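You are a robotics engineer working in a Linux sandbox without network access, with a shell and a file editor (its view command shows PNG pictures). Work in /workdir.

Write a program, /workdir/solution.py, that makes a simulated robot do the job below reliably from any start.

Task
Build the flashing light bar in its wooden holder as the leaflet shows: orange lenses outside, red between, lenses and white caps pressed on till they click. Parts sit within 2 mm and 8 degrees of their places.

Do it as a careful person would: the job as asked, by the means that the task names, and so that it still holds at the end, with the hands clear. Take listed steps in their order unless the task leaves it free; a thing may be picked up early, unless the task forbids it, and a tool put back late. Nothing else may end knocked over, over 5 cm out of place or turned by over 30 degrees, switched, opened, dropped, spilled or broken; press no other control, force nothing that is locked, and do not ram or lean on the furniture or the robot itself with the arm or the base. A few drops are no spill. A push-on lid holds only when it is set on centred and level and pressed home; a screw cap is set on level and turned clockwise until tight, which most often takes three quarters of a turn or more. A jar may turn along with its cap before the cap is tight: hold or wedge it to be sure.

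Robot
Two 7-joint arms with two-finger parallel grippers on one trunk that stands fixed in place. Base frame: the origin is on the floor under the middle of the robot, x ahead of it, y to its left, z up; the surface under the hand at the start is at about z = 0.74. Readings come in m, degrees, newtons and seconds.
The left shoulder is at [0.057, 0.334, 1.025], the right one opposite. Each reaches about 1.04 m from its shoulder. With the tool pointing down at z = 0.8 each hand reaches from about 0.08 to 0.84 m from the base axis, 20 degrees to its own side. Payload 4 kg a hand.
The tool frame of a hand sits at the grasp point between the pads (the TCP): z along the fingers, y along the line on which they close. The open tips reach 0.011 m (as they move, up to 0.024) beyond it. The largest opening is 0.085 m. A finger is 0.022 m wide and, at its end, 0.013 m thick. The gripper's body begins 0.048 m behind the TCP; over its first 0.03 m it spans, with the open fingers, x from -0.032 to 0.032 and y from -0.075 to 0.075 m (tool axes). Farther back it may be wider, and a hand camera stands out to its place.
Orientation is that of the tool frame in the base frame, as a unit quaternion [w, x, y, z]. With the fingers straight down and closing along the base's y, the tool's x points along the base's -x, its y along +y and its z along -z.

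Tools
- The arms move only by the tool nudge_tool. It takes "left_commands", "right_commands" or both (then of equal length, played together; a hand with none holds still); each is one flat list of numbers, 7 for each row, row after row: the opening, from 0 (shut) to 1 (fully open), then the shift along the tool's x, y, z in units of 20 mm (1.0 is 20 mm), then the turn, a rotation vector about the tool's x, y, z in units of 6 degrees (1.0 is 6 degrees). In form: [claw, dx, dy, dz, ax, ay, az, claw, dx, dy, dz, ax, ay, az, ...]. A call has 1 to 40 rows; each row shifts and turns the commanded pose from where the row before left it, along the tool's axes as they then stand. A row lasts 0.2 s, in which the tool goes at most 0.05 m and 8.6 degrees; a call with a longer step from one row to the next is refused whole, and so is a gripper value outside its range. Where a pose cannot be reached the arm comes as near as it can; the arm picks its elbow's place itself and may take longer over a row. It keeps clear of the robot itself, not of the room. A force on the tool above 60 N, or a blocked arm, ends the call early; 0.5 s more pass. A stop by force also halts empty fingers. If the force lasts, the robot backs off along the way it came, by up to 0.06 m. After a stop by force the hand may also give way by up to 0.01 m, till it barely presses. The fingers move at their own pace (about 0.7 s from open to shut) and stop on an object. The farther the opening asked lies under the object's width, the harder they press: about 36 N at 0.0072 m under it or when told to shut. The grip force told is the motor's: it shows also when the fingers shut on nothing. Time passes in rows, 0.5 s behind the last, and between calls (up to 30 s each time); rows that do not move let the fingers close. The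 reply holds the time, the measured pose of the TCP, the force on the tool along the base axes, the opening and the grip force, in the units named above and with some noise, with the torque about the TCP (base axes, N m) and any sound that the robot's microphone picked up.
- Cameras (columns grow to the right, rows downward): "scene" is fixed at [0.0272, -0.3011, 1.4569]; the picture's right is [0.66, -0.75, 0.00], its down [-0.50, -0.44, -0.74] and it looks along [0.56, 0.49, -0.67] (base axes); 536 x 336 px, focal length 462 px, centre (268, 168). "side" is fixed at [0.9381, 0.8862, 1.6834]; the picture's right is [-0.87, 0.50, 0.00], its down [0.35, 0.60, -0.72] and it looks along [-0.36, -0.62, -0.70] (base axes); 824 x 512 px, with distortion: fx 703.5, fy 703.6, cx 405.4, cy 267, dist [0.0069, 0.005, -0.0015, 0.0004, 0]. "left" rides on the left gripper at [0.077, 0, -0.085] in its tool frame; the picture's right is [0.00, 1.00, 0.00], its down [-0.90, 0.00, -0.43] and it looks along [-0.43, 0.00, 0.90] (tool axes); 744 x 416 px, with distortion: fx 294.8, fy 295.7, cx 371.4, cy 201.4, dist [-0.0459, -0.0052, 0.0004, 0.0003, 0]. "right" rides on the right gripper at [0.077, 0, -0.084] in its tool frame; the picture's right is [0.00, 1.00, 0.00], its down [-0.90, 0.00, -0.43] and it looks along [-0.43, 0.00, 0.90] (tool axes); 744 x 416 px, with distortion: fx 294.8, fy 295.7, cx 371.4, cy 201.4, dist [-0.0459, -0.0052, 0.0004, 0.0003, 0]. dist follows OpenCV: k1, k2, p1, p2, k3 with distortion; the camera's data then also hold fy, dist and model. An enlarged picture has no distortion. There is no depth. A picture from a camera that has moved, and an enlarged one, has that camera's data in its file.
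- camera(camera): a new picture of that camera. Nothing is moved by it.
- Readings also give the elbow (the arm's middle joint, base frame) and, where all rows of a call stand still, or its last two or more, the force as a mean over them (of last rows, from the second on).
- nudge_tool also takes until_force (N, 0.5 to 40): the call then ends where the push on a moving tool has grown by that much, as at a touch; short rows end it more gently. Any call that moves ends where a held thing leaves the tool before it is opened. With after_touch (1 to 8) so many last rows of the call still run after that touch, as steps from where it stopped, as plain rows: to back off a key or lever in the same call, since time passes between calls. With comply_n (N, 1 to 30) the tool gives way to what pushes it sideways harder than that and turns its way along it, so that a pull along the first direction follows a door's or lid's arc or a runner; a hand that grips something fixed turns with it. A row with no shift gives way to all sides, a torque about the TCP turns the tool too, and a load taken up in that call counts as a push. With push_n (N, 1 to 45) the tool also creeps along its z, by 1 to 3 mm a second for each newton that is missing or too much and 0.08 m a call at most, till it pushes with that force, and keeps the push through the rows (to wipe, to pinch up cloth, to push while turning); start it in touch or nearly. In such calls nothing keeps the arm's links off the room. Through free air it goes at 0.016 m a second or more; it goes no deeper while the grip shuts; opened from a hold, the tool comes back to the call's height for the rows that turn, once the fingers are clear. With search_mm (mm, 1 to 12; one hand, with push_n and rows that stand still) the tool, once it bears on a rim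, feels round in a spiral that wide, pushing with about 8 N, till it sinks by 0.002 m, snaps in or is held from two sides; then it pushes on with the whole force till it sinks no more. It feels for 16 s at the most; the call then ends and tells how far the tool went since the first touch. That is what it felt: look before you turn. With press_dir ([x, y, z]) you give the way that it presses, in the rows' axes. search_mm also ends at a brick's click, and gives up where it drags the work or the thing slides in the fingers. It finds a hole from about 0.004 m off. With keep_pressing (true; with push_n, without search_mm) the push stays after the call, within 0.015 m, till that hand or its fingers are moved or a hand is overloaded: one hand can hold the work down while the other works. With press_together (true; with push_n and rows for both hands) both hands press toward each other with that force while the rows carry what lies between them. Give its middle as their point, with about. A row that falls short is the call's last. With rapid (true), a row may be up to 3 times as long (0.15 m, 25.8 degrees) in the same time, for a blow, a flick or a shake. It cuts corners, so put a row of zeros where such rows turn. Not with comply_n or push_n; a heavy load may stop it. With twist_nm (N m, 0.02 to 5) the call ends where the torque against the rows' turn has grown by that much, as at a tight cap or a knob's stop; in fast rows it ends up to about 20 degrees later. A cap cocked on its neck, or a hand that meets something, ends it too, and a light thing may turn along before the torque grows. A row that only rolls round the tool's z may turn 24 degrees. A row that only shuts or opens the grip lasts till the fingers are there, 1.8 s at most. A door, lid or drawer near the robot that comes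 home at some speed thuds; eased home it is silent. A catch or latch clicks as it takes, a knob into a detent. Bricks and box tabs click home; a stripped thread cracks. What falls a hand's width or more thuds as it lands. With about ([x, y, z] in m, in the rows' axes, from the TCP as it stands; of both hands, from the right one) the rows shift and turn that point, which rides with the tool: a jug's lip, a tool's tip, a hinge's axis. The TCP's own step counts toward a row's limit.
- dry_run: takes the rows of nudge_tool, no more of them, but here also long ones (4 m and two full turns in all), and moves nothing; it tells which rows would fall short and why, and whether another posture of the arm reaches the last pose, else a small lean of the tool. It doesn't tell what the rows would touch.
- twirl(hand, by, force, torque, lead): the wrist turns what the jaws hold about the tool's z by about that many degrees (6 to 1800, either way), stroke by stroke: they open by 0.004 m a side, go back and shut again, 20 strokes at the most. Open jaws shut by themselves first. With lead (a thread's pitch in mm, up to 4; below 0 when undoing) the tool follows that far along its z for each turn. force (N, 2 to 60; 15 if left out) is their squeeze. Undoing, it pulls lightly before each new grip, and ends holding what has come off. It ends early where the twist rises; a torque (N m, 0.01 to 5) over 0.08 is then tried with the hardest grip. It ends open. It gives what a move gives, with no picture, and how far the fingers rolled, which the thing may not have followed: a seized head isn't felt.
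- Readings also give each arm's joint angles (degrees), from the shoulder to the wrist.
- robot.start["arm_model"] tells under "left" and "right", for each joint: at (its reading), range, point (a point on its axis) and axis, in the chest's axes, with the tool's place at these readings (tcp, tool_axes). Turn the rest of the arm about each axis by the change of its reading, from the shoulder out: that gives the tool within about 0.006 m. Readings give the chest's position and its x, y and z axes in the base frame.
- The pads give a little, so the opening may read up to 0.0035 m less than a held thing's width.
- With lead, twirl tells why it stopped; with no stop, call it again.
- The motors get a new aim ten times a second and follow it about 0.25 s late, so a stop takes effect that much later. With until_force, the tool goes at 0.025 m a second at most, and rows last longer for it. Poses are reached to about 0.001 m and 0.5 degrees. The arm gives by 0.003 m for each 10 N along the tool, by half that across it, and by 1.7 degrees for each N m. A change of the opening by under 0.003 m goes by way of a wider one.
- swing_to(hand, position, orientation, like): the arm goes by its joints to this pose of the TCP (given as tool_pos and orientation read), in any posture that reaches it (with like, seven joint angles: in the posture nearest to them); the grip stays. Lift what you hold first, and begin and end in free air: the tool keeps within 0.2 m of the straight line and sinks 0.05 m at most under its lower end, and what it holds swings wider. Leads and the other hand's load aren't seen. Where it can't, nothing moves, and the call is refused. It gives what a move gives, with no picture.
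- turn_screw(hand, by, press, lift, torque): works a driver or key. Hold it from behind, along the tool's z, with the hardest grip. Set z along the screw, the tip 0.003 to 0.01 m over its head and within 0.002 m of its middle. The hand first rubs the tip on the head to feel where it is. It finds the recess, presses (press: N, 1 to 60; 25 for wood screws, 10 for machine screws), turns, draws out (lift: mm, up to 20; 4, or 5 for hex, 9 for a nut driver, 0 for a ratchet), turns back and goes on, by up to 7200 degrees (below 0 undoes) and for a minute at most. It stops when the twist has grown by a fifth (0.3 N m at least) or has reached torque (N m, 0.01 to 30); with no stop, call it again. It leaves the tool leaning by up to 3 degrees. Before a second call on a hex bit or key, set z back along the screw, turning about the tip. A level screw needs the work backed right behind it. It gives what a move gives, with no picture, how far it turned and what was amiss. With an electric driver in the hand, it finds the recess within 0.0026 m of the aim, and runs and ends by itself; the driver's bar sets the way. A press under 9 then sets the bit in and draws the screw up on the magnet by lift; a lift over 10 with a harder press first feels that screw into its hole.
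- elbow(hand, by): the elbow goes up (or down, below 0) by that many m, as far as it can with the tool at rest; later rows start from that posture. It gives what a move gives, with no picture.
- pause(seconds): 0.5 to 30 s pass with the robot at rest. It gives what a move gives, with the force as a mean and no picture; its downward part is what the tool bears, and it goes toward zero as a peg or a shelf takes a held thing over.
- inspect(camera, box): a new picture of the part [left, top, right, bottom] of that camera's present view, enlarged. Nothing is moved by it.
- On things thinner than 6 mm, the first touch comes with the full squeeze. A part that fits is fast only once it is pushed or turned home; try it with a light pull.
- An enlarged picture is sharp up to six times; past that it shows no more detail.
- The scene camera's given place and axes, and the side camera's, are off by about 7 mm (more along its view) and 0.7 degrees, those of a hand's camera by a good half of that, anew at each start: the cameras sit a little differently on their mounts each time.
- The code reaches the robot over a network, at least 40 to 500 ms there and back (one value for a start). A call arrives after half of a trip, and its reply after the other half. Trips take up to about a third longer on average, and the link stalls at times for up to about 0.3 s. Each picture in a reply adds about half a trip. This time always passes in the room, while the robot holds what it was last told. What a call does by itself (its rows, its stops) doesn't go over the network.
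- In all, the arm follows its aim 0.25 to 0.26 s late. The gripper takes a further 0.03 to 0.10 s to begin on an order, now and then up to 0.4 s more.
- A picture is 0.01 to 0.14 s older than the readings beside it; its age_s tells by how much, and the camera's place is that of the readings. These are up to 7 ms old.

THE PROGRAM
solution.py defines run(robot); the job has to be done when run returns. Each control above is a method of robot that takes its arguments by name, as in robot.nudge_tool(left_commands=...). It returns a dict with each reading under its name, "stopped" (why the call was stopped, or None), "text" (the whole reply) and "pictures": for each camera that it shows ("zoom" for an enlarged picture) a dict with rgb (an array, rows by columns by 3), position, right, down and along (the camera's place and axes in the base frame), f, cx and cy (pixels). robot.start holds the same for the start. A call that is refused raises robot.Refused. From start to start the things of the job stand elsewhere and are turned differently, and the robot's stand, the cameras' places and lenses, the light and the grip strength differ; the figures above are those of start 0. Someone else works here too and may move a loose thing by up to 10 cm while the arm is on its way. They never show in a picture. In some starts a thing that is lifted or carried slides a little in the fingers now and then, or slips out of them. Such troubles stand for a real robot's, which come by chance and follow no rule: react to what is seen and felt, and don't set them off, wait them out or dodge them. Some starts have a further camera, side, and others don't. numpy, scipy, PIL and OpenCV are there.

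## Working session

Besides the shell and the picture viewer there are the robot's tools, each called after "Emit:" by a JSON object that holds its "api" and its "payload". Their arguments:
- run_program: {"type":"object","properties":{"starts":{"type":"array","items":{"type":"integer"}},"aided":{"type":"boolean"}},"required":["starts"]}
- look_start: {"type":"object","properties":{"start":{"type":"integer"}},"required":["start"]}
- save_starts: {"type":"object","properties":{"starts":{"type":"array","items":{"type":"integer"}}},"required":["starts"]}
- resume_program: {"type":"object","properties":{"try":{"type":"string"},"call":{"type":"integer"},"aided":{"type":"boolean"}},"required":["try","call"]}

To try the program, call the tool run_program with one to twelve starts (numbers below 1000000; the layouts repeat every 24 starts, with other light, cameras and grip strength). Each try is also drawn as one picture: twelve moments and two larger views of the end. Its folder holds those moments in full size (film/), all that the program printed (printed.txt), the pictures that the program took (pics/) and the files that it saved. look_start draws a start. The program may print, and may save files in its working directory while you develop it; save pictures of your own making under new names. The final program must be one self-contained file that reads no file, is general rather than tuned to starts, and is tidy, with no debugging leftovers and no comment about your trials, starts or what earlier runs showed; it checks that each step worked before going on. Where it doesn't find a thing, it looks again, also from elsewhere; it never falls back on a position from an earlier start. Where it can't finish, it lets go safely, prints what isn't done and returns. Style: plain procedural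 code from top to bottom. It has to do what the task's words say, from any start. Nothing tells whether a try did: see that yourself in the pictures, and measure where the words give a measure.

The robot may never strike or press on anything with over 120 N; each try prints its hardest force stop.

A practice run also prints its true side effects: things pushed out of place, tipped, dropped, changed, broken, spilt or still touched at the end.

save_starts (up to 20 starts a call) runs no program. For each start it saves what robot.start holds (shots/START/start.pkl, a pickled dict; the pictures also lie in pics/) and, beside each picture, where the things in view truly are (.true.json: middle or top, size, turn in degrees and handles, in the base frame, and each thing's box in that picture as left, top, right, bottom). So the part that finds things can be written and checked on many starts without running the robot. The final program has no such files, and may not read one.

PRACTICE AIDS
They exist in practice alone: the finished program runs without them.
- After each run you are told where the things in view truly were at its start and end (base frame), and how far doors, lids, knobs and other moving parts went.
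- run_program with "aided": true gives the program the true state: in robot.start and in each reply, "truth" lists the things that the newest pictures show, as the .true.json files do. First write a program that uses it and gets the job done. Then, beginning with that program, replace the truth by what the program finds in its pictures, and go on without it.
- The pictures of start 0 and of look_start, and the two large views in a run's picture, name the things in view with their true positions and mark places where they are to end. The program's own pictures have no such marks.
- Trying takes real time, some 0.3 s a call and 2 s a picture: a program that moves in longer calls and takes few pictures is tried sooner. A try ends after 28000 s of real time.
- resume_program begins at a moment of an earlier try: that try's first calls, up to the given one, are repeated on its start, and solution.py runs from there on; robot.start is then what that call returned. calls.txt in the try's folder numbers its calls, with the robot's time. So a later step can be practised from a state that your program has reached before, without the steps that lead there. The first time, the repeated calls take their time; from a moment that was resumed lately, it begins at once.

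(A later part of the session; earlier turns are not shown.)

```bash
cd /workdir && cat src/10_base.py src/20_outline.py
```

```text
"""Builds the flashing light bar: flasher boards, front cover, post caps, lenses.

Each hand first calibrates its camera on the wooden holder. Every part is then looked at from just
above, gripped, looked at again in the fingers, and set in by touch. A part that lies askew, too far
away or too close to something is first set down on free mat and gripped anew.
"""
import contextlib
import functools
import itertools

import cv2
import numpy as np
from scipy.ndimage import gaussian_filter1d, map_coordinates
from scipy.spatial.transform import Rotation

MM = 0.001
UP = np.array([0.0, 0.0, 1.0])
TABLE = 0.74
CARRY = TABLE + 0.085          # TCP height at which the fingers and their load clear the work
SIDE = {"left": 1, "right": -1}
FULL_OPENING = 85 * MM
ROW_UNITS = np.repeat([20 * MM, np.radians(6)], 3)
REACH = 0.72                   # shoulder to wrist, with the elbow still a little bent
YAW_RANGE = (-20, 280)         # of the left hand; the right one's is its mirror image
TOUCH = 4                      # N

arms = {}                      # what is known of each arm: its build, its camera, what it holds
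now = {}                       # the newest readings
work = {}                      # the holder, the rest beside it, and where other things stand
parts = []                     # the parts that have been seen


class Trouble(Exception):
    """A step did not work as planned."""


# ---------------------------------------------------------------- frames

def rotation(vector):
    return cv2.Rodrigues(np.array(vector, float))[0]


def turn(axis, degrees):
    return rotation(np.radians(degrees) * np.asarray(axis))


def heading(degrees):
    return np.array([np.cos(np.radians(degrees)), np.sin(np.radians(degrees)), 0.0])


def bearing(vector):
    return np.degrees(np.arctan2(vector[1], vector[0]))


def wrap(degrees):
    return (degrees + 180) % 360 - 180


def frame(position, axes=np.eye(3)):
    pose = np.eye(4)
    pose[:3, :3], pose[:3, 3] = axes, position
    return pose


def shifted(pose, shift):
    return frame(pose[:3, 3] + shift, pose[:3, :3])


def above(pose, mm):
    return shifted(pose, UP * mm * MM)


def ahead(pose, length):
    return shifted(pose, pose[:3, 2] * length)


def nudged(pose, change):
    """The pose moved by six numbers along and about its own axes (m, radians)."""
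    return pose @ frame(change[:3], rotation(change[3:6]))


def change_between(start, end):
    change = np.linalg.inv(start) @ end
    return np.append(change[:3, 3], Rotation.from_matrix(change[:3, :3]).as_rotvec())


def apply(pose, points):
    return np.asarray(points) @ pose[:3, :3].T + pose[:3, 3]


def distance(a, b, axes=3):
    return np.linalg.norm(a[:axes, 3] - b[:axes, 3])


def gap_to(points, point):
    return np.linalg.norm(points - point, axis=1).min()


def angle_between(a, b):
    return np.degrees(np.linalg.norm(change_between(a, b)[3:]))


def tilt_of(pose):
    return np.degrees(np.arccos(np.clip(pose[2, 2], -1, 1)))


def fingers_down(yaw, lean=0):
    """Tool axes with the fingers down, or leaning toward the heading yaw, which the camera faces."""
    return turn(UP, yaw) @ turn([0, 1, 0], 180 - lean)


# ---------------------------------------------------------------- the arms

def note(reply):
    now.update(reply, heard=reply.get("heard"))
    now["clicked"] = now.get("clicked") or "snap" in str(reply.get("heard"))
    return reply


def other_hand(hand):
    return "left" if hand == "right" else "right"


def tool_pose(hand):
    w, x, y, z = now[hand + "_orientation"]
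    return frame(now[hand + "_tool_pos"], Rotation.from_quat([x, y, z, w]).as_matrix())


def opening(hand):
    return now[hand + "_grip_width"]


def tip_reach(width):
    """How far the finger tips stand beyond the TCP at an opening."""
    return np.interp(width / MM, [0, 21, 34, 48, 64, 85], [24.2, 24.2, 23.2, 21.2, 17.8, 11]) * MM


def set_up_arms(robot):
    note(robot.start)
    chest = frame(now["chest position"], np.array(now["chest axes"]).T)
    for hand in SIDE:
        model = robot.start["arm_model"][hand]
        picture = robot.start["pictures"][hand]
        arms[hand] = {
            "shoulder": apply(chest, model["point"][1]),
            "length": np.linalg.norm(np.subtract(model["tcp"], model["point"][5])),
            "width": FULL_OPENING, "load": None, "parked": False,
            "lens": picture, "fix": np.zeros(6),
            "mount": np.linalg.inv(tool_pose(hand)) @ make_view(picture)["pose"],
        }


def stretch(hand, position, axes):
    wrist = position - axes[:3, 2] * arms[hand]["length"]
    return np.linalg.norm(wrist - arms[hand]["shoulder"], axis=-1)


def nearer_hand(point):
    return min(SIDE, key=lambda hand: stretch(hand, point, fingers_down(0)))


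def wrist_yaw(hand, axes):
    """The tool's yaw, counted along the way that this wrist can turn."""
    level = np.cross(axes[:3, 1], UP) if abs(axes[2, 1]) < abs(axes[2, 0]) else -axes[:3, 0]
    low = sum(YAW_RANGE) / 2 - 180
    return SIDE[hand] * ((SIDE[hand] * bearing(level) - low) % 360 + low)


def can_reach(hand, position, axes):
    """Whether the hand can work at that position (or those), and hover over it."""
    turnable = YAW_RANGE[0] <= SIDE[hand] * wrist_yaw(hand, axes) <= YAW_RANGE[1]
    return turnable & (np.maximum(stretch(hand, position, axes), stretch(hand, position + UP * 0.06, axes)) < REACH)


def path(hand, start, goal, step):
    """Poses from start to goal; the wrist turns the way that it can."""
    yaws = wrist_yaw(hand, start), wrist_yaw(hand, goal)
    leans = [Rotation.from_matrix(pose[:3, :3] @ fingers_down(yaw).T).as_rotvec()
             for pose, yaw in zip((start, goal), yaws)]
    swing = abs(yaws[1] - yaws[0]) + np.degrees(np.linalg.norm(leans[1] - leans[0]))
    count = int(max(distance(start, goal) / step, swing / 7.5)) + 1
    return [frame(start[:3, 3] + (goal[:3, 3] - start[:3, 3]) * t,
                  rotation(leans[0] + (leans[1] - leans[0]) * t) @ fingers_down(yaws[0] + (yaws[1] - yaws[0]) * t))
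            for t in np.arange(1, count + 1) / count]


def play(robot, hand, poses, **options):
    """Sends the poses as rows, counted from where the hand is."""
    for first in range(0, len(poses), 40):
        steps = [tool_pose(hand)] + poses[first:first + 40]
        rows = [[arms[hand]["width"] / FULL_OPENING, *change_between(a, b).round(6) / ROW_UNITS]
                for a, b in zip(steps, steps[1:])]
        if note(robot.nudge_tool(**{hand + "_commands": np.ravel(rows).tolist()}, **options))["stopped"]:
            break


def move(robot, hand, *goals, step=40 * MM, **options):
    poses = [tool_pose(hand)]
    for goal in goals:
        poses += path(hand, poses[-1], goal, step)
    play(robot, hand, poses[1:], **options)


def feel_toward(robot, hand, *goals, step=5 * MM):
    """Moves slowly by the goals, or till a touch; tells how far the hand is from the last, along its fingers."""
    move(robot, hand, *goals, step=step, until_force=TOUCH)
    return change_between(tool_pose(hand), goals[-1])[2]


def set_fingers(robot, hand, width):
    arms[hand]["width"] = float(np.clip(width, 0, FULL_OPENING))
    play(robot, hand, [tool_pose(hand)])


def raised(pose, height=CARRY):
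    return shifted(pose, UP * max(height - pose[2, 3], 0))


def check_load(hand):
    load = arms[hand]["load"]
    if load and opening(hand) < max(load["width"] / 2, arms[hand]["width"] + 0.7 * MM):
        arms[hand]["load"] = None
        forget(load["part"])
        work["look at"] = tool_pose(hand)[:3, 3]
        raise Trouble(f"the {load['part']['name']} slipped out of the fingers")


def travel(robot, hand, goal, height=CARRY):
    """Goes up, across and down to the goal, with the other hand out of the way."""
    park(robot, other_hand(hand))
    if abs(now[hand + "_joint angles"][4]) > 85:                 # the wrist has flipped over in a leaning pose
        park(robot, hand)
    arms[hand]["parked"] = False
    start, end = raised(tool_pose(hand), height), raised(goal, height)
    move(robot, hand, start, start, end, end, goal, goal)
    check_load(hand)
    if distance(tool_pose(hand), goal) > 12 * MM or angle_between(tool_pose(hand), goal) > 3:
        park(robot, hand)
        raise Trouble(f"the {hand} arm fell short of a pose")


def park(robot, hand, swing=False):
    """Takes the hand to its own side; by a swing, into a posture that leaves the wrist free to turn."""
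    arm = arms[hand]
    if arm["parked"]:
        return
    goal = frame(arm["shoulder"] + [0.36, SIDE[hand] * 0.08, -0.02], fingers_down(SIDE[hand] * 60))
    x, y, z, w = Rotation.from_matrix(goal[:3, :3]).as_quat()
    if not swing:
        move(robot, hand, raised(tool_pose(hand), CARRY + 0.12), goal)
    try:
        note(robot.swing_to(hand=hand, position=goal[:3, 3].tolist(), orientation=[w, x, y, z],
                            like=[-25, 15, -20, 105, 5, 60, 100]))
    except robot.Refused:
        move(robot, hand, goal)
    arm["parked"] = True


# ---------------------------------------------------------------- cameras

def make_view(picture):
    axes = np.stack([picture["right"], picture["down"], picture["along"]], axis=1)
    told = frame(picture["position"], Rotation.from_matrix(axes).as_matrix())
    return dict(picture, told=told, pose=told)


def project(view, points, pose=None):
    """Pixel places (column, row) of points in the base frame."""
    pose = view["pose"] if pose is None else pose
    local = (np.asarray(points) - pose[:3, 3]) @ pose[:3, :3]
    depth = np.maximum(local[..., 2], 1e-3)
    x, y = local[..., 0] / depth, local[..., 1] / depth
    if "dist" in view:
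        k1, k2, p1, p2, k3 = view["dist"]
        r2 = np.minimum(x * x + y * y, 3.0)
        k = 1 + r2 * (k1 + r2 * (k2 + r2 * k3))
        x, y = (x * k + 2 * p1 * x * y + p2 * (r2 + 2 * x * x),
                y * k + 2 * p2 * x * y + p1 * (r2 + 2 * y * y))
    return np.stack([view["f"] * x + view["cx"] - 0.5,
                     view.get("fy", view["f"]) * y + view["cy"] - 0.5], axis=-1)


def look(robot, hand, points=None, margin=10):
    """A picture of the hand's camera, enlarged on the points if any are given."""
    arm = arms[hand]
    if points is None:
        picture = note(robot.camera(camera=hand))["pictures"][hand]
    else:
        pixels = project(arm["lens"], points, nudged(tool_pose(hand) @ arm["mount"], arm["fix"]))
        size = np.array(arm["lens"]["rgb"].shape[1::-1])
        span = size * np.clip(max((np.ptp(pixels, axis=0) + 2 * margin) / size), 1 / 6, 0.85)
        corner = np.clip((pixels.min(0) + pixels.max(0) - span) / 2, 0, size - span)
        box = [int(v) for v in (*corner, *(corner + span))]
        picture = note(robot.inspect(camera=hand, box=box))["pictures"]["zoom"]
    carried = tool_pose(hand) @ arm["mount"]
    return dict(make_view(picture), carried=carried, pose=nudged(carried, arm["fix"]),
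                tool=tool_pose(hand), opening=opening(hand))


def view_from(robot, hand, target, yaw, away, lean=0):
    """Takes the camera to where it sees the target from that far away, clear of the fingers."""
    across = heading(bearing(target - arms[hand]["shoulder"]) - 90)
    sight = arms[hand]["mount"][:3, 3] + away * np.array([-0.26, 0, 0.966])
    for degrees in range(lean, 60, 2):
        axes = turn(across, degrees) @ fingers_down(SIDE[hand] * yaw)
        if stretch(hand, target - axes @ sight, axes) < REACH:
            break
    travel(robot, hand, frame(target - axes @ sight, axes))


# ---------------------------------------------------------------- outlines in pictures

def warm(rgb):
    return (rgb[..., 0] - rgb[..., 2]) / (rgb[..., 0] + rgb[..., 2] + 16)


def cool(rgb):
    return -warm(rgb)


def colourful(rgb):
    return np.ptp(rgb, axis=-1) / (rgb.max(-1) + rgb.min(-1) + 16)


def grey(rgb):
    return -colourful(rgb)


def dark(rgb):
    return -0.6 * np.log(rgb.max(-1) + 24)


def black(rgb):
    """Dark and without colour; shadows on the mat, however deep, don't count."""
    return dark(np.maximum(rgb, 110)) - colourful(rgb)


def white(rgb):
    return -dark(rgb) - 1.5 * colourful(rgb)


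def block(length, width, low, high, x=0, y=0):
    """Corners of a box, from its measures in mm."""
    return np.array([[x + i * length / 2, y + j * width / 2, z] for i in (-1, 1) for j in (-1, 1)
                     for z in (low, high)]) * MM


def lathe(*rings):
    """Corners of a round thing, from (diameter, height) pairs in mm."""
    return np.array([heading(angle) * diameter / 2 + UP * z for diameter, z in rings
                     for angle in range(0, 360, 10)]) * MM


def finger_corners(width, side):
    """Corners of one finger in the tool's frame, from its tip up to its knuckle."""
    levels = ((0, 11, 0, 13), (18, 11, 0, 15), (36, 12, 0, 22), (56, 18, -4, 36))
    return np.array([[x * half * MM, side * (width / 2 + y * MM), tip_reach(width) - back * MM]
                     for back, half, *faces in levels for x in (-1, 1) for y in faces])


def hidden(view):
    """The part of a hand camera's picture that the fingers cover."""
    if "hidden" not in view:
        view["hidden"] = np.zeros(view["rgb"].shape[:2], np.float32)
        for side in (-1, 1) if "tool" in view else ():
            corners = finger_corners(view["opening"], side)
            hull = cv2.convexHull(project(view, apply(view["tool"], corners)).astype(np.int32))
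            cv2.fillConvexPoly(view["hidden"], hull, 1)
            cv2.polylines(view["hidden"], [hull], True, 1, int(view["f"] / 30))
    return view["hidden"]


def sample(image, pixels):
    return map_coordinates(image, [pixels[..., 1], pixels[..., 0]], order=1, cval=np.nan)


def channel(view, tone):
    if tone not in view:
        view[tone] = tone(view["rgb"].astype(np.float32))
        view[tone][hidden(view) > 0] = np.nan
    return view[tone]


def silhouette(view, pose, corners, count=120):
    """Points along a convex thing's outline as the camera sees it, and their outward directions."""
    local = apply(np.linalg.inv(view["pose"]) @ pose, corners)
    flat = (local[:, :2] / np.maximum(local[:, 2:], 1e-3)).astype(np.float32)
    ring = cv2.convexHull(flat * 1000, returnPoints=False)[:, 0]
    ring = corners[np.append(ring, ring[0])]
    steps = np.diff(ring, axis=0)
    lengths = np.append(0, np.cumsum(np.linalg.norm(steps, axis=1)))
    places = (np.arange(count) + 0.5) / count * lengths[-1]
    side = np.searchsorted(lengths, places) - 1
    points = ring[side] + steps[side] * ((places - lengths[side]) / np.diff(lengths)[side])[:, None]
    outward = np.cross(steps[side], points - apply(np.linalg.inv(pose), view["pose"][:3, 3]))
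    return points, outward / np.linalg.norm(outward, axis=1, keepdims=True)


def find_edges(view, pose, corners, tone, span):
    """Searches across the outline for the step in tone: outline points, planes seen, share seen."""
    points, outward = silhouette(view, pose, corners)
    eye = apply(np.linalg.inv(pose), view["pose"][:3, 3])
    along = np.cross(points - eye, outward)
    along /= np.linalg.norm(along, axis=1, keepdims=True)
    offsets, spacing = np.linspace(-span, span, 49, retstep=True)
    lines = points[:, None] + outward[:, None] * offsets[:, None]
    profiles = np.mean([sample(channel(view, tone), project(view, apply(pose, lines + along[:, None] * d)))
                        for d in np.linspace(-0.6, 0.6, 5) * MM], axis=0)
    blur = max(np.linalg.norm(eye) / view["f"] / spacing, 1.5)
    steps = -gaussian_filter1d(profiles, blur, axis=1, order=1) * blur * 2.5
    visible = np.isfinite(steps).all(axis=1)
    steps[~visible] = 0
    peak = np.clip(steps.argmax(axis=1), 1, len(offsets) - 2)
    before, best, after = (steps[np.arange(len(peak)), peak + i] for i in (-1, 0, 1))
    found = (best > 0.05) & (best >= before) & (best >= after)
    offset = offsets[peak] + spacing / 2 * (before - after) / np.minimum(before - 2 * best + after, -1e-9)
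    planes = np.cross(along, points + outward * offset[:, None] - eye) @ pose[:3, :3].T @ view["pose"][:3, :3]
    planes /= np.linalg.norm(planes, axis=1, keepdims=True)
    return points[found], planes[found], visible.sum()


def edge_misses(camera, pose, edges):
    """How far, in mm, the outline points lie from the planes in which they were seen."""
    points, planes, _ = edges
    return (apply(np.linalg.inv(camera) @ pose, points) * planes).sum(axis=1) / MM


def solve(misses, change, rounds=8):
    """The change, in units of its expected size, that best removes the misses; big ones count little."""
    unit = np.eye(len(change))
    for _ in range(rounds):
        values = misses(change)
        slopes = np.array([misses(change + 0.004 * nudge) - values for nudge in unit]) / 0.004
        weighted = slopes / (1 + values ** 2)
        step = np.linalg.solve(weighted @ slopes.T + unit, weighted @ values + change)
        change = min((change - step * size for size in (0.5, 1, 2, 4)),
                     key=lambda x: x @ x + np.log1p(misses(x) ** 2).sum())
        if abs(step).max() < 0.004:
            break
    return change


def in_units(freedom):
    return np.append(np.multiply(freedom[:3], MM), np.radians(freedom[3:]))


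def fit_outline(views, pose, corners, tone, freedom, span):
    """Moves the pose till its outline fits; freedom is how far off it may be (mm, degrees)."""
    units, change = in_units(freedom), np.zeros(6)

    def misses(x):
        return np.concatenate([edge_misses(view["pose"], nudged(pose, x * units), edges) for view, edges in seen])
    for reach in (span, (span + 2) / 2, 2, 2):
        seen = [(view, find_edges(view, nudged(pose, change * units), corners, tone, reach * MM)) for view in views]
        change = solve(lambda x: misses(x) * 5 / reach, change)
    visible = sum(edges[2] for view, edges in seen)
    return nudged(pose, change * units), (abs(misses(change)) < 0.6).sum() / max(visible, 90)
```

```bash
cd /workdir && cat src/30_finding.py src/40_stock.py
```

```text
# ---------------------------------------------------------------- the things and how they are found

POCKETS = (-72, -24, 24, 72)   # along the bar, in mm like all measures of the things
POSTS = (-104, 104)
ROUND = ("cap", "lens")
HOLDER = block(255.2, 80.4, 1.2, 6.9)
PLATE = block(225.2, 52.2, 9.2, 12.8)
SHAPES = {
    "rest": block(230, 40, 0, 3),
    "flasher": block(34, 21, 0, 6),
    "cover": block(225.2, 52, 0.4, 14.9),
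    "cap": lathe((15, 0), (15, 11), (9, 14.1)),
    "lens": lathe((30, 0), (38.5, 4), (38.5, 14.5), (32.4, 16.5), (8, 20)),
}
OUTLINES = {kind: [shape] for kind, shape in SHAPES.items()}
OUTLINES["cover"] = [block(225.2, 51.6, 15.6, 15.6), block(225.2, 52, 0.4, 15.6)]   # its sides may mirror the mat
LOOKS = {                      # the tone that it has most of, at least how much, and the grid of the search in mm
    "cover": (black, -3.1, 4), "cap": (white, 2.75, 1), "lens": (warm, 0.45, 2), "rest": (white, 2.85, 4),
}
OVERTURNED = turn([1, 0, 0], 180)
ROUND_ATTITUDES = [np.eye(3), OVERTURNED] + [turn(heading(way), 90) for way in range(0, 360, 45)]
FALLEN_ATTITUDES = {
    "cap": ROUND_ATTITUDES, "lens": ROUND_ATTITUDES, "cover": [turn([1, 0, 0], tilt) for tilt in (0, 16, -16)],
}
COIN_CELL = lathe((19, 0), (19, 2))
BOARD = np.vstack([block(34, 16, 3.6, 4.8), block(29, 21, 3.6, 4.8)])
CHIP = np.array([-3.55, -1.15, 5.5]) * MM
BOARD_MARKS = (                # middle, size, turn, height over the board, darkness
    *((-14.53, 2.6 - 2.1 * i, 1.4, 1.4, 0, 0, 0.7) for i in range(4)),
    *((11.62, 2.65 - 2.1 * i, 1.4, 1.4, 0, 0, 0.7) for i in range(4)),
    *((-9.37 + 1.9 * i, 3.57, 1.4, 1.4, 0, 0, 0.7) for i in range(4)),
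    *((1.82 + 1.9 * i, 3.43, 1.4, 1.4, 0, 0, 0.7) for i in range(2)),
    *((3.3 + 1.9 * i, -7.88, 1.4, 1.4, 0, 0, 0.7) for i in range(3)),
    *((x, y, 1.5, 1.5, 0, 0, 0.35) for x, y in ((-13.45, -5.95), (3, 8), (10.5, -1), (1.4, -7.7), (9.4, -7.8))),
    *((x, y, 0.7, 0.7, 0, 0, 0.6) for x, y in ((0, 2), (2, 2), (6, 2), (0, -2), (-8, -4), (14, -4))),
    *((15.15, y, 1.9, 3.8, 0, 0, 0.25) for y in (4.2, -0.6, -5.35)),
    *((15.15, y, 1.2, 2.9, 0, 0.5, -0.25) for y in (4.2, -0.6, -5.35)),
    (-11.5, -1.35, 1.2, 2.6, 0, 0.2, 0.6), (3.4, 0.6, 1.2, 2.6, 0, 0.2, 0.6), (5.65, -4.35, 1.3, 2.7, 0, 0.3, 0.45),
    (10.2, 7.35, 2.4, 1.5, 30, 0.5, 1.1), (7.55, 5.2, 2.4, 1.5, 30, 0.5, 1.1), (-8.55, -7.25, 3.2, 1.7, 30, 0.5, 1.1),
    (-3.55, -1.15, 4.5, 7.4, 0, 0.3, 0.35), (-3.55, -1.15, 5.6, 4.2, 0, 0.7, 1.0),
)
BOARD_ATTITUDES = np.array([turn(heading(way), tilt) @ turn(UP, yaw) for yaw in range(0, 360, 12)
                            for tilt, ways in ((0, 1), (22, 6), (44, 10)) for way in np.arange(ways) * 360 / ways])


def lowest(kind, pose):
    return apply(pose, SHAPES[kind])[:, 2].min()


def centre(kind, pose):
    return apply(pose, UP * SHAPES[kind][:, 2].max() / 2)


def best_first(fits):
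    return sorted(fits, key=lambda fit: -fit[1])


def on_grid(view, image, xs, ys, z):
    """The image as seen from above on a level plane; rows run along x."""
    points = np.stack(np.broadcast_arrays(xs[:, None], ys[None, :], z), axis=-1)
    return sample(image, project(view, points))


def disc(radius):
    return cv2.getStructuringElement(cv2.MORPH_ELLIPSE, (2 * radius + 1,) * 2)


def matches(view, tone, layers, middle, half, pixel, yaws=(0,), least=0.5):
    """Poses, best first, at which the picture seen from above looks like the layers' footprints."""
    outer = layers[0][0]
    rim = int(min(outer[:, 1].max() * 0.7, 12 * MM) / pixel)
    radius = int(np.linalg.norm(outer[:, :2], axis=1).max() / pixel) + rim + 1
    xs, ys = (middle[i] + pixel * np.arange(-int(half[i] / pixel) - radius, half[i] / pixel + radius) for i in (0, 1))
    image = on_grid(view, cv2.GaussianBlur(channel(view, tone), (0, 0), 1.0), xs, ys, middle[2] + outer[:, 2].mean())
    known, image = np.float32(np.isfinite(image)), np.nan_to_num(image)
    scores = []
    for yaw in yaws:
        pattern = np.zeros((2 * radius + 1,) * 2, np.float32)
        for corners, value in layers:
            flat = np.round((corners @ turn(UP, yaw).T)[:, 1::-1] / pixel + radius).astype(np.int32)
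            cv2.fillConvexPoly(pattern, cv2.convexHull(flat), value)
        weight = cv2.dilate(np.float32(pattern > 0), disc(rim + 1))
        weight /= weight.sum()
        share = np.maximum(cv2.filter2D(known, -1, weight), 0.1)
        i, ii, p, pp, ip = (cv2.filter2D(a, -1, weight * b) / share for a, b in (
            (image, 1), (image ** 2, 1), (known, pattern), (known, pattern ** 2), (image, pattern)))
        scores.append((ip - i * p) / np.sqrt((abs(ii - i * i) + 0.002) * (abs(pp - p * p) + 0.002)) * share ** 0.4)
    best = np.max(scores, axis=0)
    peaks = np.argwhere((best > least) & (best == cv2.dilate(best, disc(rim + 1))))
    peaks = [(i, j) for i, j in peaks if radius <= i < len(xs) - radius and radius <= j < len(ys) - radius]
    return [frame([xs[i], ys[j], middle[2]], turn(UP, yaws[np.argmax([score[i, j] for score in scores])]))
            for i, j in sorted(peaks, key=lambda peak: -best[peak])[:60]]


def band_pass(image, blur):
    return np.tanh((cv2.GaussianBlur(image, (0, 0), blur) - cv2.GaussianBlur(image, (0, 0), 2.5 * blur)) / 0.15)


@functools.cache
def board_print(blur):
    """Points on a flasher's face, and the detail that a picture with that blur (mm) shows there."""
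    x, y = np.meshgrid(np.arange(-17, 17, 0.1), np.arange(-10, 10, 0.1))
    darkness, z = np.zeros_like(x), np.zeros_like(x)
    for cx, cy, length, width, angle, height, strength in BOARD_MARKS:
        local = ((x - cx) + 1j * (y - cy)) * np.exp(-1j * np.radians(angle))
        outside = np.maximum(abs(local.real) - length / 2, abs(local.imag) - width / 2)
        darkness[outside < 0] = strength
        z[outside < 0.6 + height] = height
        if length == 1.4:
            darkness[outside < -0.3] = -0.2
    step = (slice(None, None, round(10 * blur)),) * 2
    x, y, z, detail = x[step], y[step], z[step], band_pass(darkness, 10 * blur)[step]
    keep = (abs(x) < 16.4 - blur) & (abs(y) < 9.3 - blur) & (abs(x) + abs(y) < 22.5 - blur)
    keep &= ~((y > 5.2 - blur) & (x < 1.6))                      # the metal parts there glare
    if blur < 0.4:                                               # only the flat print is exact
        keep &= (z == 0) & (abs(detail) > 0.15)
    detail = detail[keep] - detail[keep].mean()
    return np.stack([x, y, z + 4.8], axis=-1)[keep] * MM, detail / np.linalg.norm(detail)


def pixels_per_mm(view, pose):
    return view["f"] * MM / distance(view["pose"], pose)


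def print_misses(view, pose, blur):
    """A function that tells, for poses near this one, how the picture differs from the board's print."""
    points, detail = board_print(blur)
    key = max(round(blur * pixels_per_mm(view, pose) * 2) / 2, 0.5)
    if key not in view:
        view[key] = band_pass(-np.log(view["rgb"].astype(np.float32).mean(-1) + 10), key)

    def misses(poses):
        world = points @ np.swapaxes(poses[..., :3, :3], -1, -2) + poses[..., None, :3, 3]
        seen = np.nan_to_num(sample(view[key], project(view, world)))
        seen -= seen.mean(axis=-1, keepdims=True)
        return seen / (np.linalg.norm(seen, axis=-1, keepdims=True) + 1e-6) - detail
    return misses


def fit_print(view, pose, freedom, blurs):
    """Moves a flasher's pose till its print fits; gives the pose and the correlation."""
    units, change = in_units(freedom), np.zeros(6)
    for blur in blurs:
        misses = print_misses(view, pose, blur)
        change = solve(lambda x: misses(nudged(pose, x * units)) * 20, change)
    fitted = nudged(pose, change * units)
    return fitted, 1 - (print_misses(view, pose, max(blurs[-1], 0.5))(fitted) ** 2).sum() / 2


def flasher_at(view, chip):
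    """The best pose for a flasher whose chip may show at this point, and how well it fits."""
    poses = np.tile(np.eye(4), (len(BOARD_ATTITUDES), 1, 1))
    poses[:, :3, :3], poses[:, :3, 3] = BOARD_ATTITUDES, chip - BOARD_ATTITUDES @ CHIP
    scores = 1 - (print_misses(view, poses[0], 1.0)(poses) ** 2).sum(axis=1) / 2
    level = np.argmax(scores * (BOARD_ATTITUDES[:, 2, 2] > 0.99))    # its mirror image may crowd it out
    best = [i for i in {*np.argsort(-scores)[:5], level} if scores[i] > 0.53 - 0.08 * (i == level)]
    rough = [fit_print(view, poses[i], (4, 4, 8, 25, 25, 15), (1.0,)) for i in best]
    fine = [fit_print(view, pose, (3, 3, 8, 15, 15, 8), (0.5, 0.25)) for pose, score in rough if score > 0.65]
    return max(fine, key=lambda fit: fit[1], default=(poses[0], 0))


def face_up(view, kind, pose):
    """Whether the upper face of a round part is its top: a lens's has rings, a cap's has no hole."""
    z = SHAPES[kind][:, 2].max() / MM * (pose[2, 2] > 0)
    rings = np.array([lathe((diameter, z - diameter / 10 * (pose[2, 2] > 0))) for diameter in np.arange(0, 24, 0.5)])
    shades = sample(np.log(view["rgb"].mean(-1) + 10), project(view, apply(pose, rings)))
    if kind == "cap":
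        return np.median(shades[:8]) > np.median(shades[20]) - 0.3
    return np.median(np.std(gaussian_filter1d(shades, 1, axis=0) - gaussian_filter1d(shades, 6, axis=0), axis=0)) > 0.02


def fit_lying(view, kind, place, outline, attitude, loose):
    """Fits the outline of a thing that has this attitude at a place of the table, or loosely so anywhere above it."""
    tone, least, pixel = LOOKS[kind]
    body, span = SHAPES[kind] @ attitude.T, 2 + 2 * pixel
    inner = frame(-(body.max(0) + body.min(0)) / 2, attitude)
    pose = shifted(place, UP * np.ptp(body[:, 2]) / 2)
    sight = view["pose"][:3, 3] - pose[:3, 3]
    pose = shifted(pose, sight / sight[2] * 12 * MM * loose)
    freedom = (10, 10, 12, 20, 20, 20) if loose else (span, span, 0.3, 0.2, 0.2, 4 + 16 * (attitude[2, 2] < 0.5))
    pose, score = fit_outline([view], pose, apply(inner, outline), tone, freedom, span)
    inside = project(view, apply(pose, apply(inner, OUTLINES[kind][0]) * 0.8))
    toned = sample(channel(view, tone), inside) > least
    if kind == "cover":                                          # the grey back plate has the same outline
        toned &= sample(view["rgb"].max(-1).astype(np.float32), inside) < 112
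    return pose @ inner, score * (toned.mean() >= 0.5 and -6 * MM < lowest(kind, pose @ inner) - place[2, 3] < 42 * MM)


def thing_at(view, kind, place, fallen):
    """The best pose for a thing that may show at this place, and how well it fits."""
    fits, ways, attitudes = [(place, 0)], [False], FALLEN_ATTITUDES[kind] if fallen else [np.eye(3)]
    if fallen and gap_to(obstacles(kinds=["cover"]), place[:3, 3]) < SHAPES[kind][:, 0].max() + 12 * MM:
        ways.append(True)
    for loose, attitude, outline in itertools.product(ways, attitudes, OUTLINES[kind]):
        pose, score = fit_lying(view, kind, place, outline, attitude, loose)
        if kind not in ROUND or abs(pose[2, 2]) < 0.7 or face_up(view, kind, pose) == (pose[2, 2] > 0):
            fits.append((pose, score - 0.08 * loose - 0.04 * (abs(pose[2, 2]) < 0.7 or outline is not OUTLINES[kind][0])))
        if fits[-1][1] > 0.92:
            break
    return max(fits, key=lambda fit: fit[1])


def shows_back(view, pose, may_mirror):
    """Whether a colourless coin cell shows between two pale ends: dark, or plain where it mirrors something bright."""
    def tones(tone, points):
        return sample(channel(view, tone), project(view, apply(pose, points)))
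    ends = np.min([np.median(tones(white, block(3, 8, 3.6, 3.6, x))) for x in (-13.5, 13.5)])
    face = lathe(*((diameter, 0) for diameter in (4, 8, 11, 14, 16)))
    plain = np.ptp(np.quantile(tones(dark, face), (0.5, 0.88))) < 0.14
    darker = np.median(tones(white, COIN_CELL * 0.75)) < ends - 0.2
    return ends > 2.8 and np.median(tones(colourful, face)) < 0.15 and (darker or plain and may_mirror)


def flasher_backs(view, middle, half):
    """Poses and scores of flashers that lie face down: grey on the mat, or pale with a dark cell on and by the holder."""
    known = obstacles(kinds=["cover"])
    for tone, height, least in ((grey, 0, 0.7), (white, 0, 0.52), (white, 18, 0.52)):
        on_mat = tone is grey
        layers = [(BOARD, 1), (COIN_CELL, int(on_mat))]
        outline = np.vstack([BOARD, COIN_CELL]) if on_mat else BOARD
        for place in matches(view, tone, layers, middle + UP * height * MM, half, MM, range(0, 180, 6), least * 0.7):
            if on_mat or gap_to(known, place[:3, 3]) < 20 * MM:
                rough = above(place @ frame([0, 0, 0], OVERTURNED), 6)
                pose, score = fit_outline([view], rough, outline, tone, (4, 4, 0.1, 0, 0, 8), 4)
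                if score > least and shows_back(view, pose, on_mat):
                    yield pose, score * 0.66


def find(view, kind, middle, half, fallen=False):
    """Poses and scores of the things of that kind that stand in the view about a point, or have fallen there."""
    if kind == "flasher":
        chips = matches(view, dark, [(lathe((6, CHIP[2] / MM)), 1)], middle, half, 0.7 * MM)
        fits = [fit for fit in (flasher_at(view, chip[:3, 3] + UP * CHIP[2]) for chip in chips) if fit[1] > 0.66]
        return best_first(fits + (list(flasher_backs(view, middle, half)) if fallen else []))
    tone, least, pixel = LOOKS[kind]
    corners, fits = OUTLINES[kind][0], []
    yaws, likeness = [0] if kind in ROUND else range(-180, 0, 3), 0.35 if fallen and kind == "cover" else 0.5
    layers = [(corners, 1)] + [(lathe((31, 0)) + [x * MM, 0, 0], 0) for x in POCKETS if kind == "cover"]
    top = 0.8 * (corners * [1, 1, 0] + corners.max(0) * UP)
    for place in matches(view, tone, layers, middle, half, pixel * MM, yaws, likeness):
        inside = sample(channel(view, tone), project(view, apply(place, top)))
        if (inside > least).mean() >= 0.4 and all(distance(place, other) > 12 * MM for other, _ in fits):
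            fit = thing_at(view, kind, place, fallen)
            if fit[1] > (0.58 if fallen and kind != "cap" else 0.7):
                fits.append(fit)
    return best_first(fits)


def name_of(view, kind, pose):
    if kind != "lens":
        return kind
    pixels = project(view, centre(kind, pose) + lathe((8, 4), (16, 4)))
    red, green, blue = (sample(view["rgb"][..., i].astype(np.float32), pixels) for i in range(3))
    return "orange lens" if np.nanmedian(green - blue) > 0.24 * np.nanmedian(red - blue) else "red lens"


def holder_in(view, middle, half):
    """The holder's rough pose, with its x axis toward the right of one who reads the leaflet, or None."""
    found = matches(view, warm, [(HOLDER, 1), (PLATE, 0.35)], middle, half, 6 * MM, range(-180, 0, 6), 0.6)
    return found[0] if found else None


def calibrate(views, holder, source, height_freedom):
    """Finds how the camera sits on the hand and where the holder is, from views of the holder."""
    units = np.append(in_units((5, 5, 5, 0.5, 0.5, 0.5)), in_units((10, 10, height_freedom, 0, 0, 3)))
    change = np.zeros(12)

    def misses(x):
        fix, pose = nudged(np.eye(4), (x * units)[:6]), nudged(holder, (x * units)[6:])
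        return np.concatenate([edge_misses(view[source] @ fix, pose, edges) for view, edges in seen])
    for reach in (16, 10, 6, 3, 2, 2):
        fix, pose = (change * units)[:6], nudged(holder, (change * units)[6:])
        for view in views:
            view["pose"] = nudged(view[source], fix)
        seen = [(view, find_edges(view, pose, corners, tone, reach * MM))
                for view in views for corners, tone in ((HOLDER, warm), (PLATE, cool))[:1 + (reach < 5)]]
        change = solve(lambda x: misses(x) * 5 / reach, change)
    score = (abs(misses(change)) < 0.6).sum() / max(sum(edges[2] for view, edges in seen), 400)
    return (change * units)[:6], nudged(holder, (change * units)[6:]), score


# ---------------------------------------------------------------- what lies where

STEPS = (                      # the leaflet's order: each part's name, place along the bar and height
    [("flasher", x, 14) for x in POCKETS],
    [("cover", 0, 14)],
    [("cap", x, 30) for x in POSTS],
    [(colour + " lens", x, 24.3) for colour, x in zip(("orange", "red", "red", "orange"), POCKETS)],
)
KINDS = ("cover", "lens", "cap", "flasher")
TILES = {"right": ((0.1, -0.11), (-0.1, -0.11)), "left": ((-0.1, 0.19), (0.1, 0.19))}
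TILE = (0.125, 0.19)           # half the sides of the patch that is searched in a wide view, and of that about a seat
NEAR = (0.008, 0.008)
CALIBRATION_VIEWS = (          # the hand's yaw, the point looked at along and across the bar, the distance, the lean
    (250, 50, 0, 0.22, 0), (180, 0, 25, 0.15, 0), (90, -50, 0, 0.22, 0), (0, 0, -25, 0.15, 0), (10, 0, 0, 0.21, 28),
)
CELL = 2 * MM                  # of the map of the table, which has the holder in its middle
MAP_HALF = 250


def slab(length, width, *heights, x=0, y=0):
    """Points all over level rectangles, from measures in mm."""
    xs, ys = (np.linspace(-size / 2, size / 2, int(size / 2) + 2) for size in (length, width))
    return np.stack(np.meshgrid(xs + x, ys + y, heights), axis=-1).reshape(-1, 3) * MM


SURFACES = {
    "holder": np.vstack([
        slab(256, 80, 8), slab(226, 52, 14),
        *(slab(*size, x=x) for x in POSTS for size in ((38, 73, 13), (6, 6, 38))),
        *(slab(2.5, 27, 22, x=x + end) for x in POCKETS for end in (-19, 19)),
        *(slab(8, 2.5, 22, x=x + end, y=y) for x in POCKETS for end in (-16, 16) for y in (-12.3, 12.3))]),
    "rest": np.vstack([slab(230, 40, 3), slab(206, 12, 12)]),
    "flasher": np.vstack([slab(34, 16, 2, 4.8), slab(29, 21, 2, 4.8)]),
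    "cover": slab(226, 52, 0, 16),
    "cap": np.vstack([SHAPES["cap"], lathe((15, 4), (15, 8))]),
    "lens": np.vstack([SHAPES["lens"], lathe((38.5, 9), (22, 19))]),
}


def middle_of_work():
    return work["holder"][:3, 3]


def on_table(point):
    return np.append(point[:2], middle_of_work()[2])


def loose_parts():
    return [part for part in parts if not part.get("seat")]


def on_the_mat(part):
    return tilt_of(part["pose"]) < 5 and part["pose"][2, 3] < TABLE + 6 * MM


def laid_flat(kind, pose):
    return frame(on_table(centre(kind, pose)), turn(UP, bearing(pose[:, 1]) - 90))


def obstacles(skipped=None, kinds=KINDS):
    """Points on everything known that a hand could meet."""
    things = [("holder", work["holder"])] + [("rest", pose) for pose, _ in work["rests"][:1]]
    things += [(part["kind"], part["pose"]) for part in parts if part is not skipped and part["kind"] in kinds]
    return np.vstack([apply(pose, SURFACES[kind]) for kind, pose in things])


def cells(points):
    index = np.clip(np.round((points - middle_of_work())[..., :2] / CELL) + MAP_HALF, 0, 2 * MAP_HALF).astype(int)
    return index[..., 0], index[..., 1]


def covered(points, margin):
    area = np.zeros((2 * MAP_HALF + 1,) * 2, np.uint8)
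    area[cells(points)] = 1
    return cv2.dilate(area, disc(round(margin / CELL))) > 0


def matlike(rgb):
    return (rgb[..., 1:].max(-1) - rgb[..., 0]) / (rgb.sum(-1) + 30)


def bare_mat(view):
    """The map of where the view shows bare mat."""
    x, y, z = middle_of_work()
    span = CELL * np.arange(-MAP_HALF, MAP_HALF + 1)
    return on_grid(view, cv2.blur(channel(view, matlike), (3, 3)), x + span, y + span, z) > 0.06


def clutter():
    """Where unknown things stand, or the mats end."""
    things = cv2.morphologyEx(np.uint8(~work["bare"]), cv2.MORPH_OPEN, disc(4))
    return cv2.morphologyEx(things, cv2.MORPH_CLOSE, disc(5)) > 0


def settled(view, pose):
    """A flasher's pose with what the table tells about it, if it lies on the table."""
    sight = pose[:3, 3] - view["pose"][:3, 3]
    level = frame(apply(pose, [0, 0, 5 * MM]) - UP * 5 * MM, turn(UP, bearing(pose[:, 0])))
    pose = level if tilt_of(pose) < 5 else pose
    gap = lowest("flasher", pose) - middle_of_work()[2]
    return shifted(pose, sight * gap / -sight[2]) if gap < 1.6 * MM else pose


def belongs(kind, pose, fallen):
    """Whether a thing seen can be a part: it lies on the table or on something known, and is no look-alike."""
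    point = centre(kind, pose)
    grounded = lowest(kind, pose) < middle_of_work()[2] + (5 if kind == "flasher" else 12) * MM
    borne = gap_to(obstacles(kinds=KINDS[:3]), point) < 15 * MM + SHAPES[kind][:, 2].max() / 2
    over = obstacles(kinds=["cover"]) - point
    buried = kind in ROUND and over[np.linalg.norm(over[:, :2], axis=1) < 3 * MM, 2].max(initial=0) > 4 * MM
    plate = apply(np.linalg.inv(pose) @ work["holder"], slab(226, 52, 14)) / MM
    buried |= kind == "cover" and plate[(abs(plate[:, :2]) < [100, 20]).all(axis=1), 2].max(initial=0) > 10
    foreign = fallen and kind != "lens" and tilt_of(pose) > 45 and clutter()[cells(point)]
    return point[0] < middle_of_work()[0] + 0.25 and (grounded or borne) and not (buried or foreign)


def take_stock(view, kind, middle, half, fallen=False):
    """Brings the list of loose parts of a kind up to date for what the view shows about a point."""
    seen = []
    for pose, score in find(view, kind, middle, half, fallen):
        pose = settled(view, pose) if kind == "flasher" else pose
        taken = [part for part in parts if part.get("seat") and part["kind"] == kind] + seen
        if not belongs(kind, pose, fallen) or any(same_place(kind, pose, part["pose"]) for part in taken):
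            continue
        known = [part for part in loose_parts() if part["kind"] == kind and same_place(kind, pose, part["pose"])]
        part = known[0] if known else {"kind": kind, "failed": [], "laid": [], "score": 0}
        score *= pixels_per_mm(view, pose)
        if known and distance(pose, part["pose"]) > 6 * MM:
            part.update(failed=[], score=0)
        if score > part["score"] or half != TILE:
            part.update(name=name_of(view, kind, pose), pose=pose, score=score)
        if not known:
            parts.append(part)
        seen.append(part)
    return seen


def same_place(kind, a, b):
    least = 0.12 if kind == "cover" else 1.8 * SHAPES[kind][:, 1].max()
    return np.linalg.norm((centre(kind, a) - centre(kind, b))[:2]) < least


def forget(part):
    parts[:] = [other for other in parts if other is not part]


def failed_looks(part):
    """The close looks that showed no such part at its place, each as that place with the hand's axes."""
    return [old for old in work["unseen"] if distance(old, part["pose"], 2) < 0.02]


def survey(robot, hand, target, yaw=0):
    view_from(robot, hand, target, yaw, 0.3)
    return look(robot, hand, target + block(230, 360, 0, 0), 0)


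def find_holder(robot):
    """The holder's rough pose, from the pictures of the start or else from views all over the table."""
    for picture in sorted(robot.start["pictures"].values(), key=lambda picture: picture["position"][2]):
        yield holder_in(make_view(picture), np.array([0.6, 0, TABLE]), (0.3, 0.5))
    for hand in SIDE:
        for x in (0.6, 0.45):
            target = np.array([x, SIDE[hand] * 0.15, TABLE])
            view_from(robot, hand, target, 0, 0.35)
            yield holder_in(look(robot, hand), target, (0.25, 0.35))


def learn_holder(robot, hand, rough):
    """Looks at the holder from all sides, to learn where it is and how the camera sits on the hand."""
    views = []
    for yaw, along, across, away, lean in CALIBRATION_VIEWS:
        view_from(robot, hand, apply(rough, np.array([SIDE[hand] * along, across, 10]) * MM), yaw, away, lean)
        views.append(look(robot, hand, apply(rough, block(280, 104, 0, 14))))
    guesses = [rough] + [holder_in(view, rough[:3, 3], (0.05, 0.05)) for view in views[::2]]
    fits = [calibrate(views, guess, "told", 2) for guess in guesses if guess is not None]
    holder = max(fits, key=lambda fit: fit[2])[1]                # the told camera poses give the height best,
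    fix, holder, score = calibrate(views, holder, "carried", 0)  # those from the arm's readings the place
    if score > 0.77:
        arms[hand]["fix"] = fix
        work["holder"] = nudged(holder, change_between(holder, work.get("holder", holder)) / 2)
    return score > 0.77


def get_to_know(robot):
    """Calibrates both hands on the holder, and lists the parts around it."""
    if not any(rough is not None and learn_holder(robot, "right", rough) for rough in find_holder(robot)):
        raise Trouble("the wooden holder was not found")
    views = []
    for hand, tiles in TILES.items():
        if hand == "left" and not any(learn_holder(robot, hand, work["holder"]) for _ in range(2)):
            raise Trouble("the left camera could not be calibrated")
        views += [(survey(robot, hand, target), target) for target in (middle_of_work() + [x, y, 0] for x, y in tiles)]
    work["rests"] = best_first(fit for view, target in views for fit in find(view, "rest", target, TILE))
    for kind, (view, target) in itertools.product(KINDS, views):
        take_stock(view, kind, target, TILE)
    work["bare"] = covered(obstacles(), 10 * MM) | np.any([bare_mat(view) for view, _ in views], axis=0)


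def search(robot, kind, found):
    """Looks where something went amiss, and then all around the holder till found() holds."""
    amiss = [work.pop("look at")] if "look at" in work else []
    spots = [middle_of_work() + [x, y, 0] for tiles in TILES.values() for x, y in tiles]
    spots += [middle_of_work() + [x, y, 0] for x in (-0.08, 0.1) for y in (-0.25, 0.3)]
    for count, (yaw, spot) in enumerate(itertools.product((0, 180, 90), amiss + spots)):
        if count < len(amiss) or not found():
            view = survey(robot, "left" if spot[1] > 0 else "right", on_table(spot), yaw)
            take_stock(view, kind, on_table(spot), TILE, fallen=True)
```

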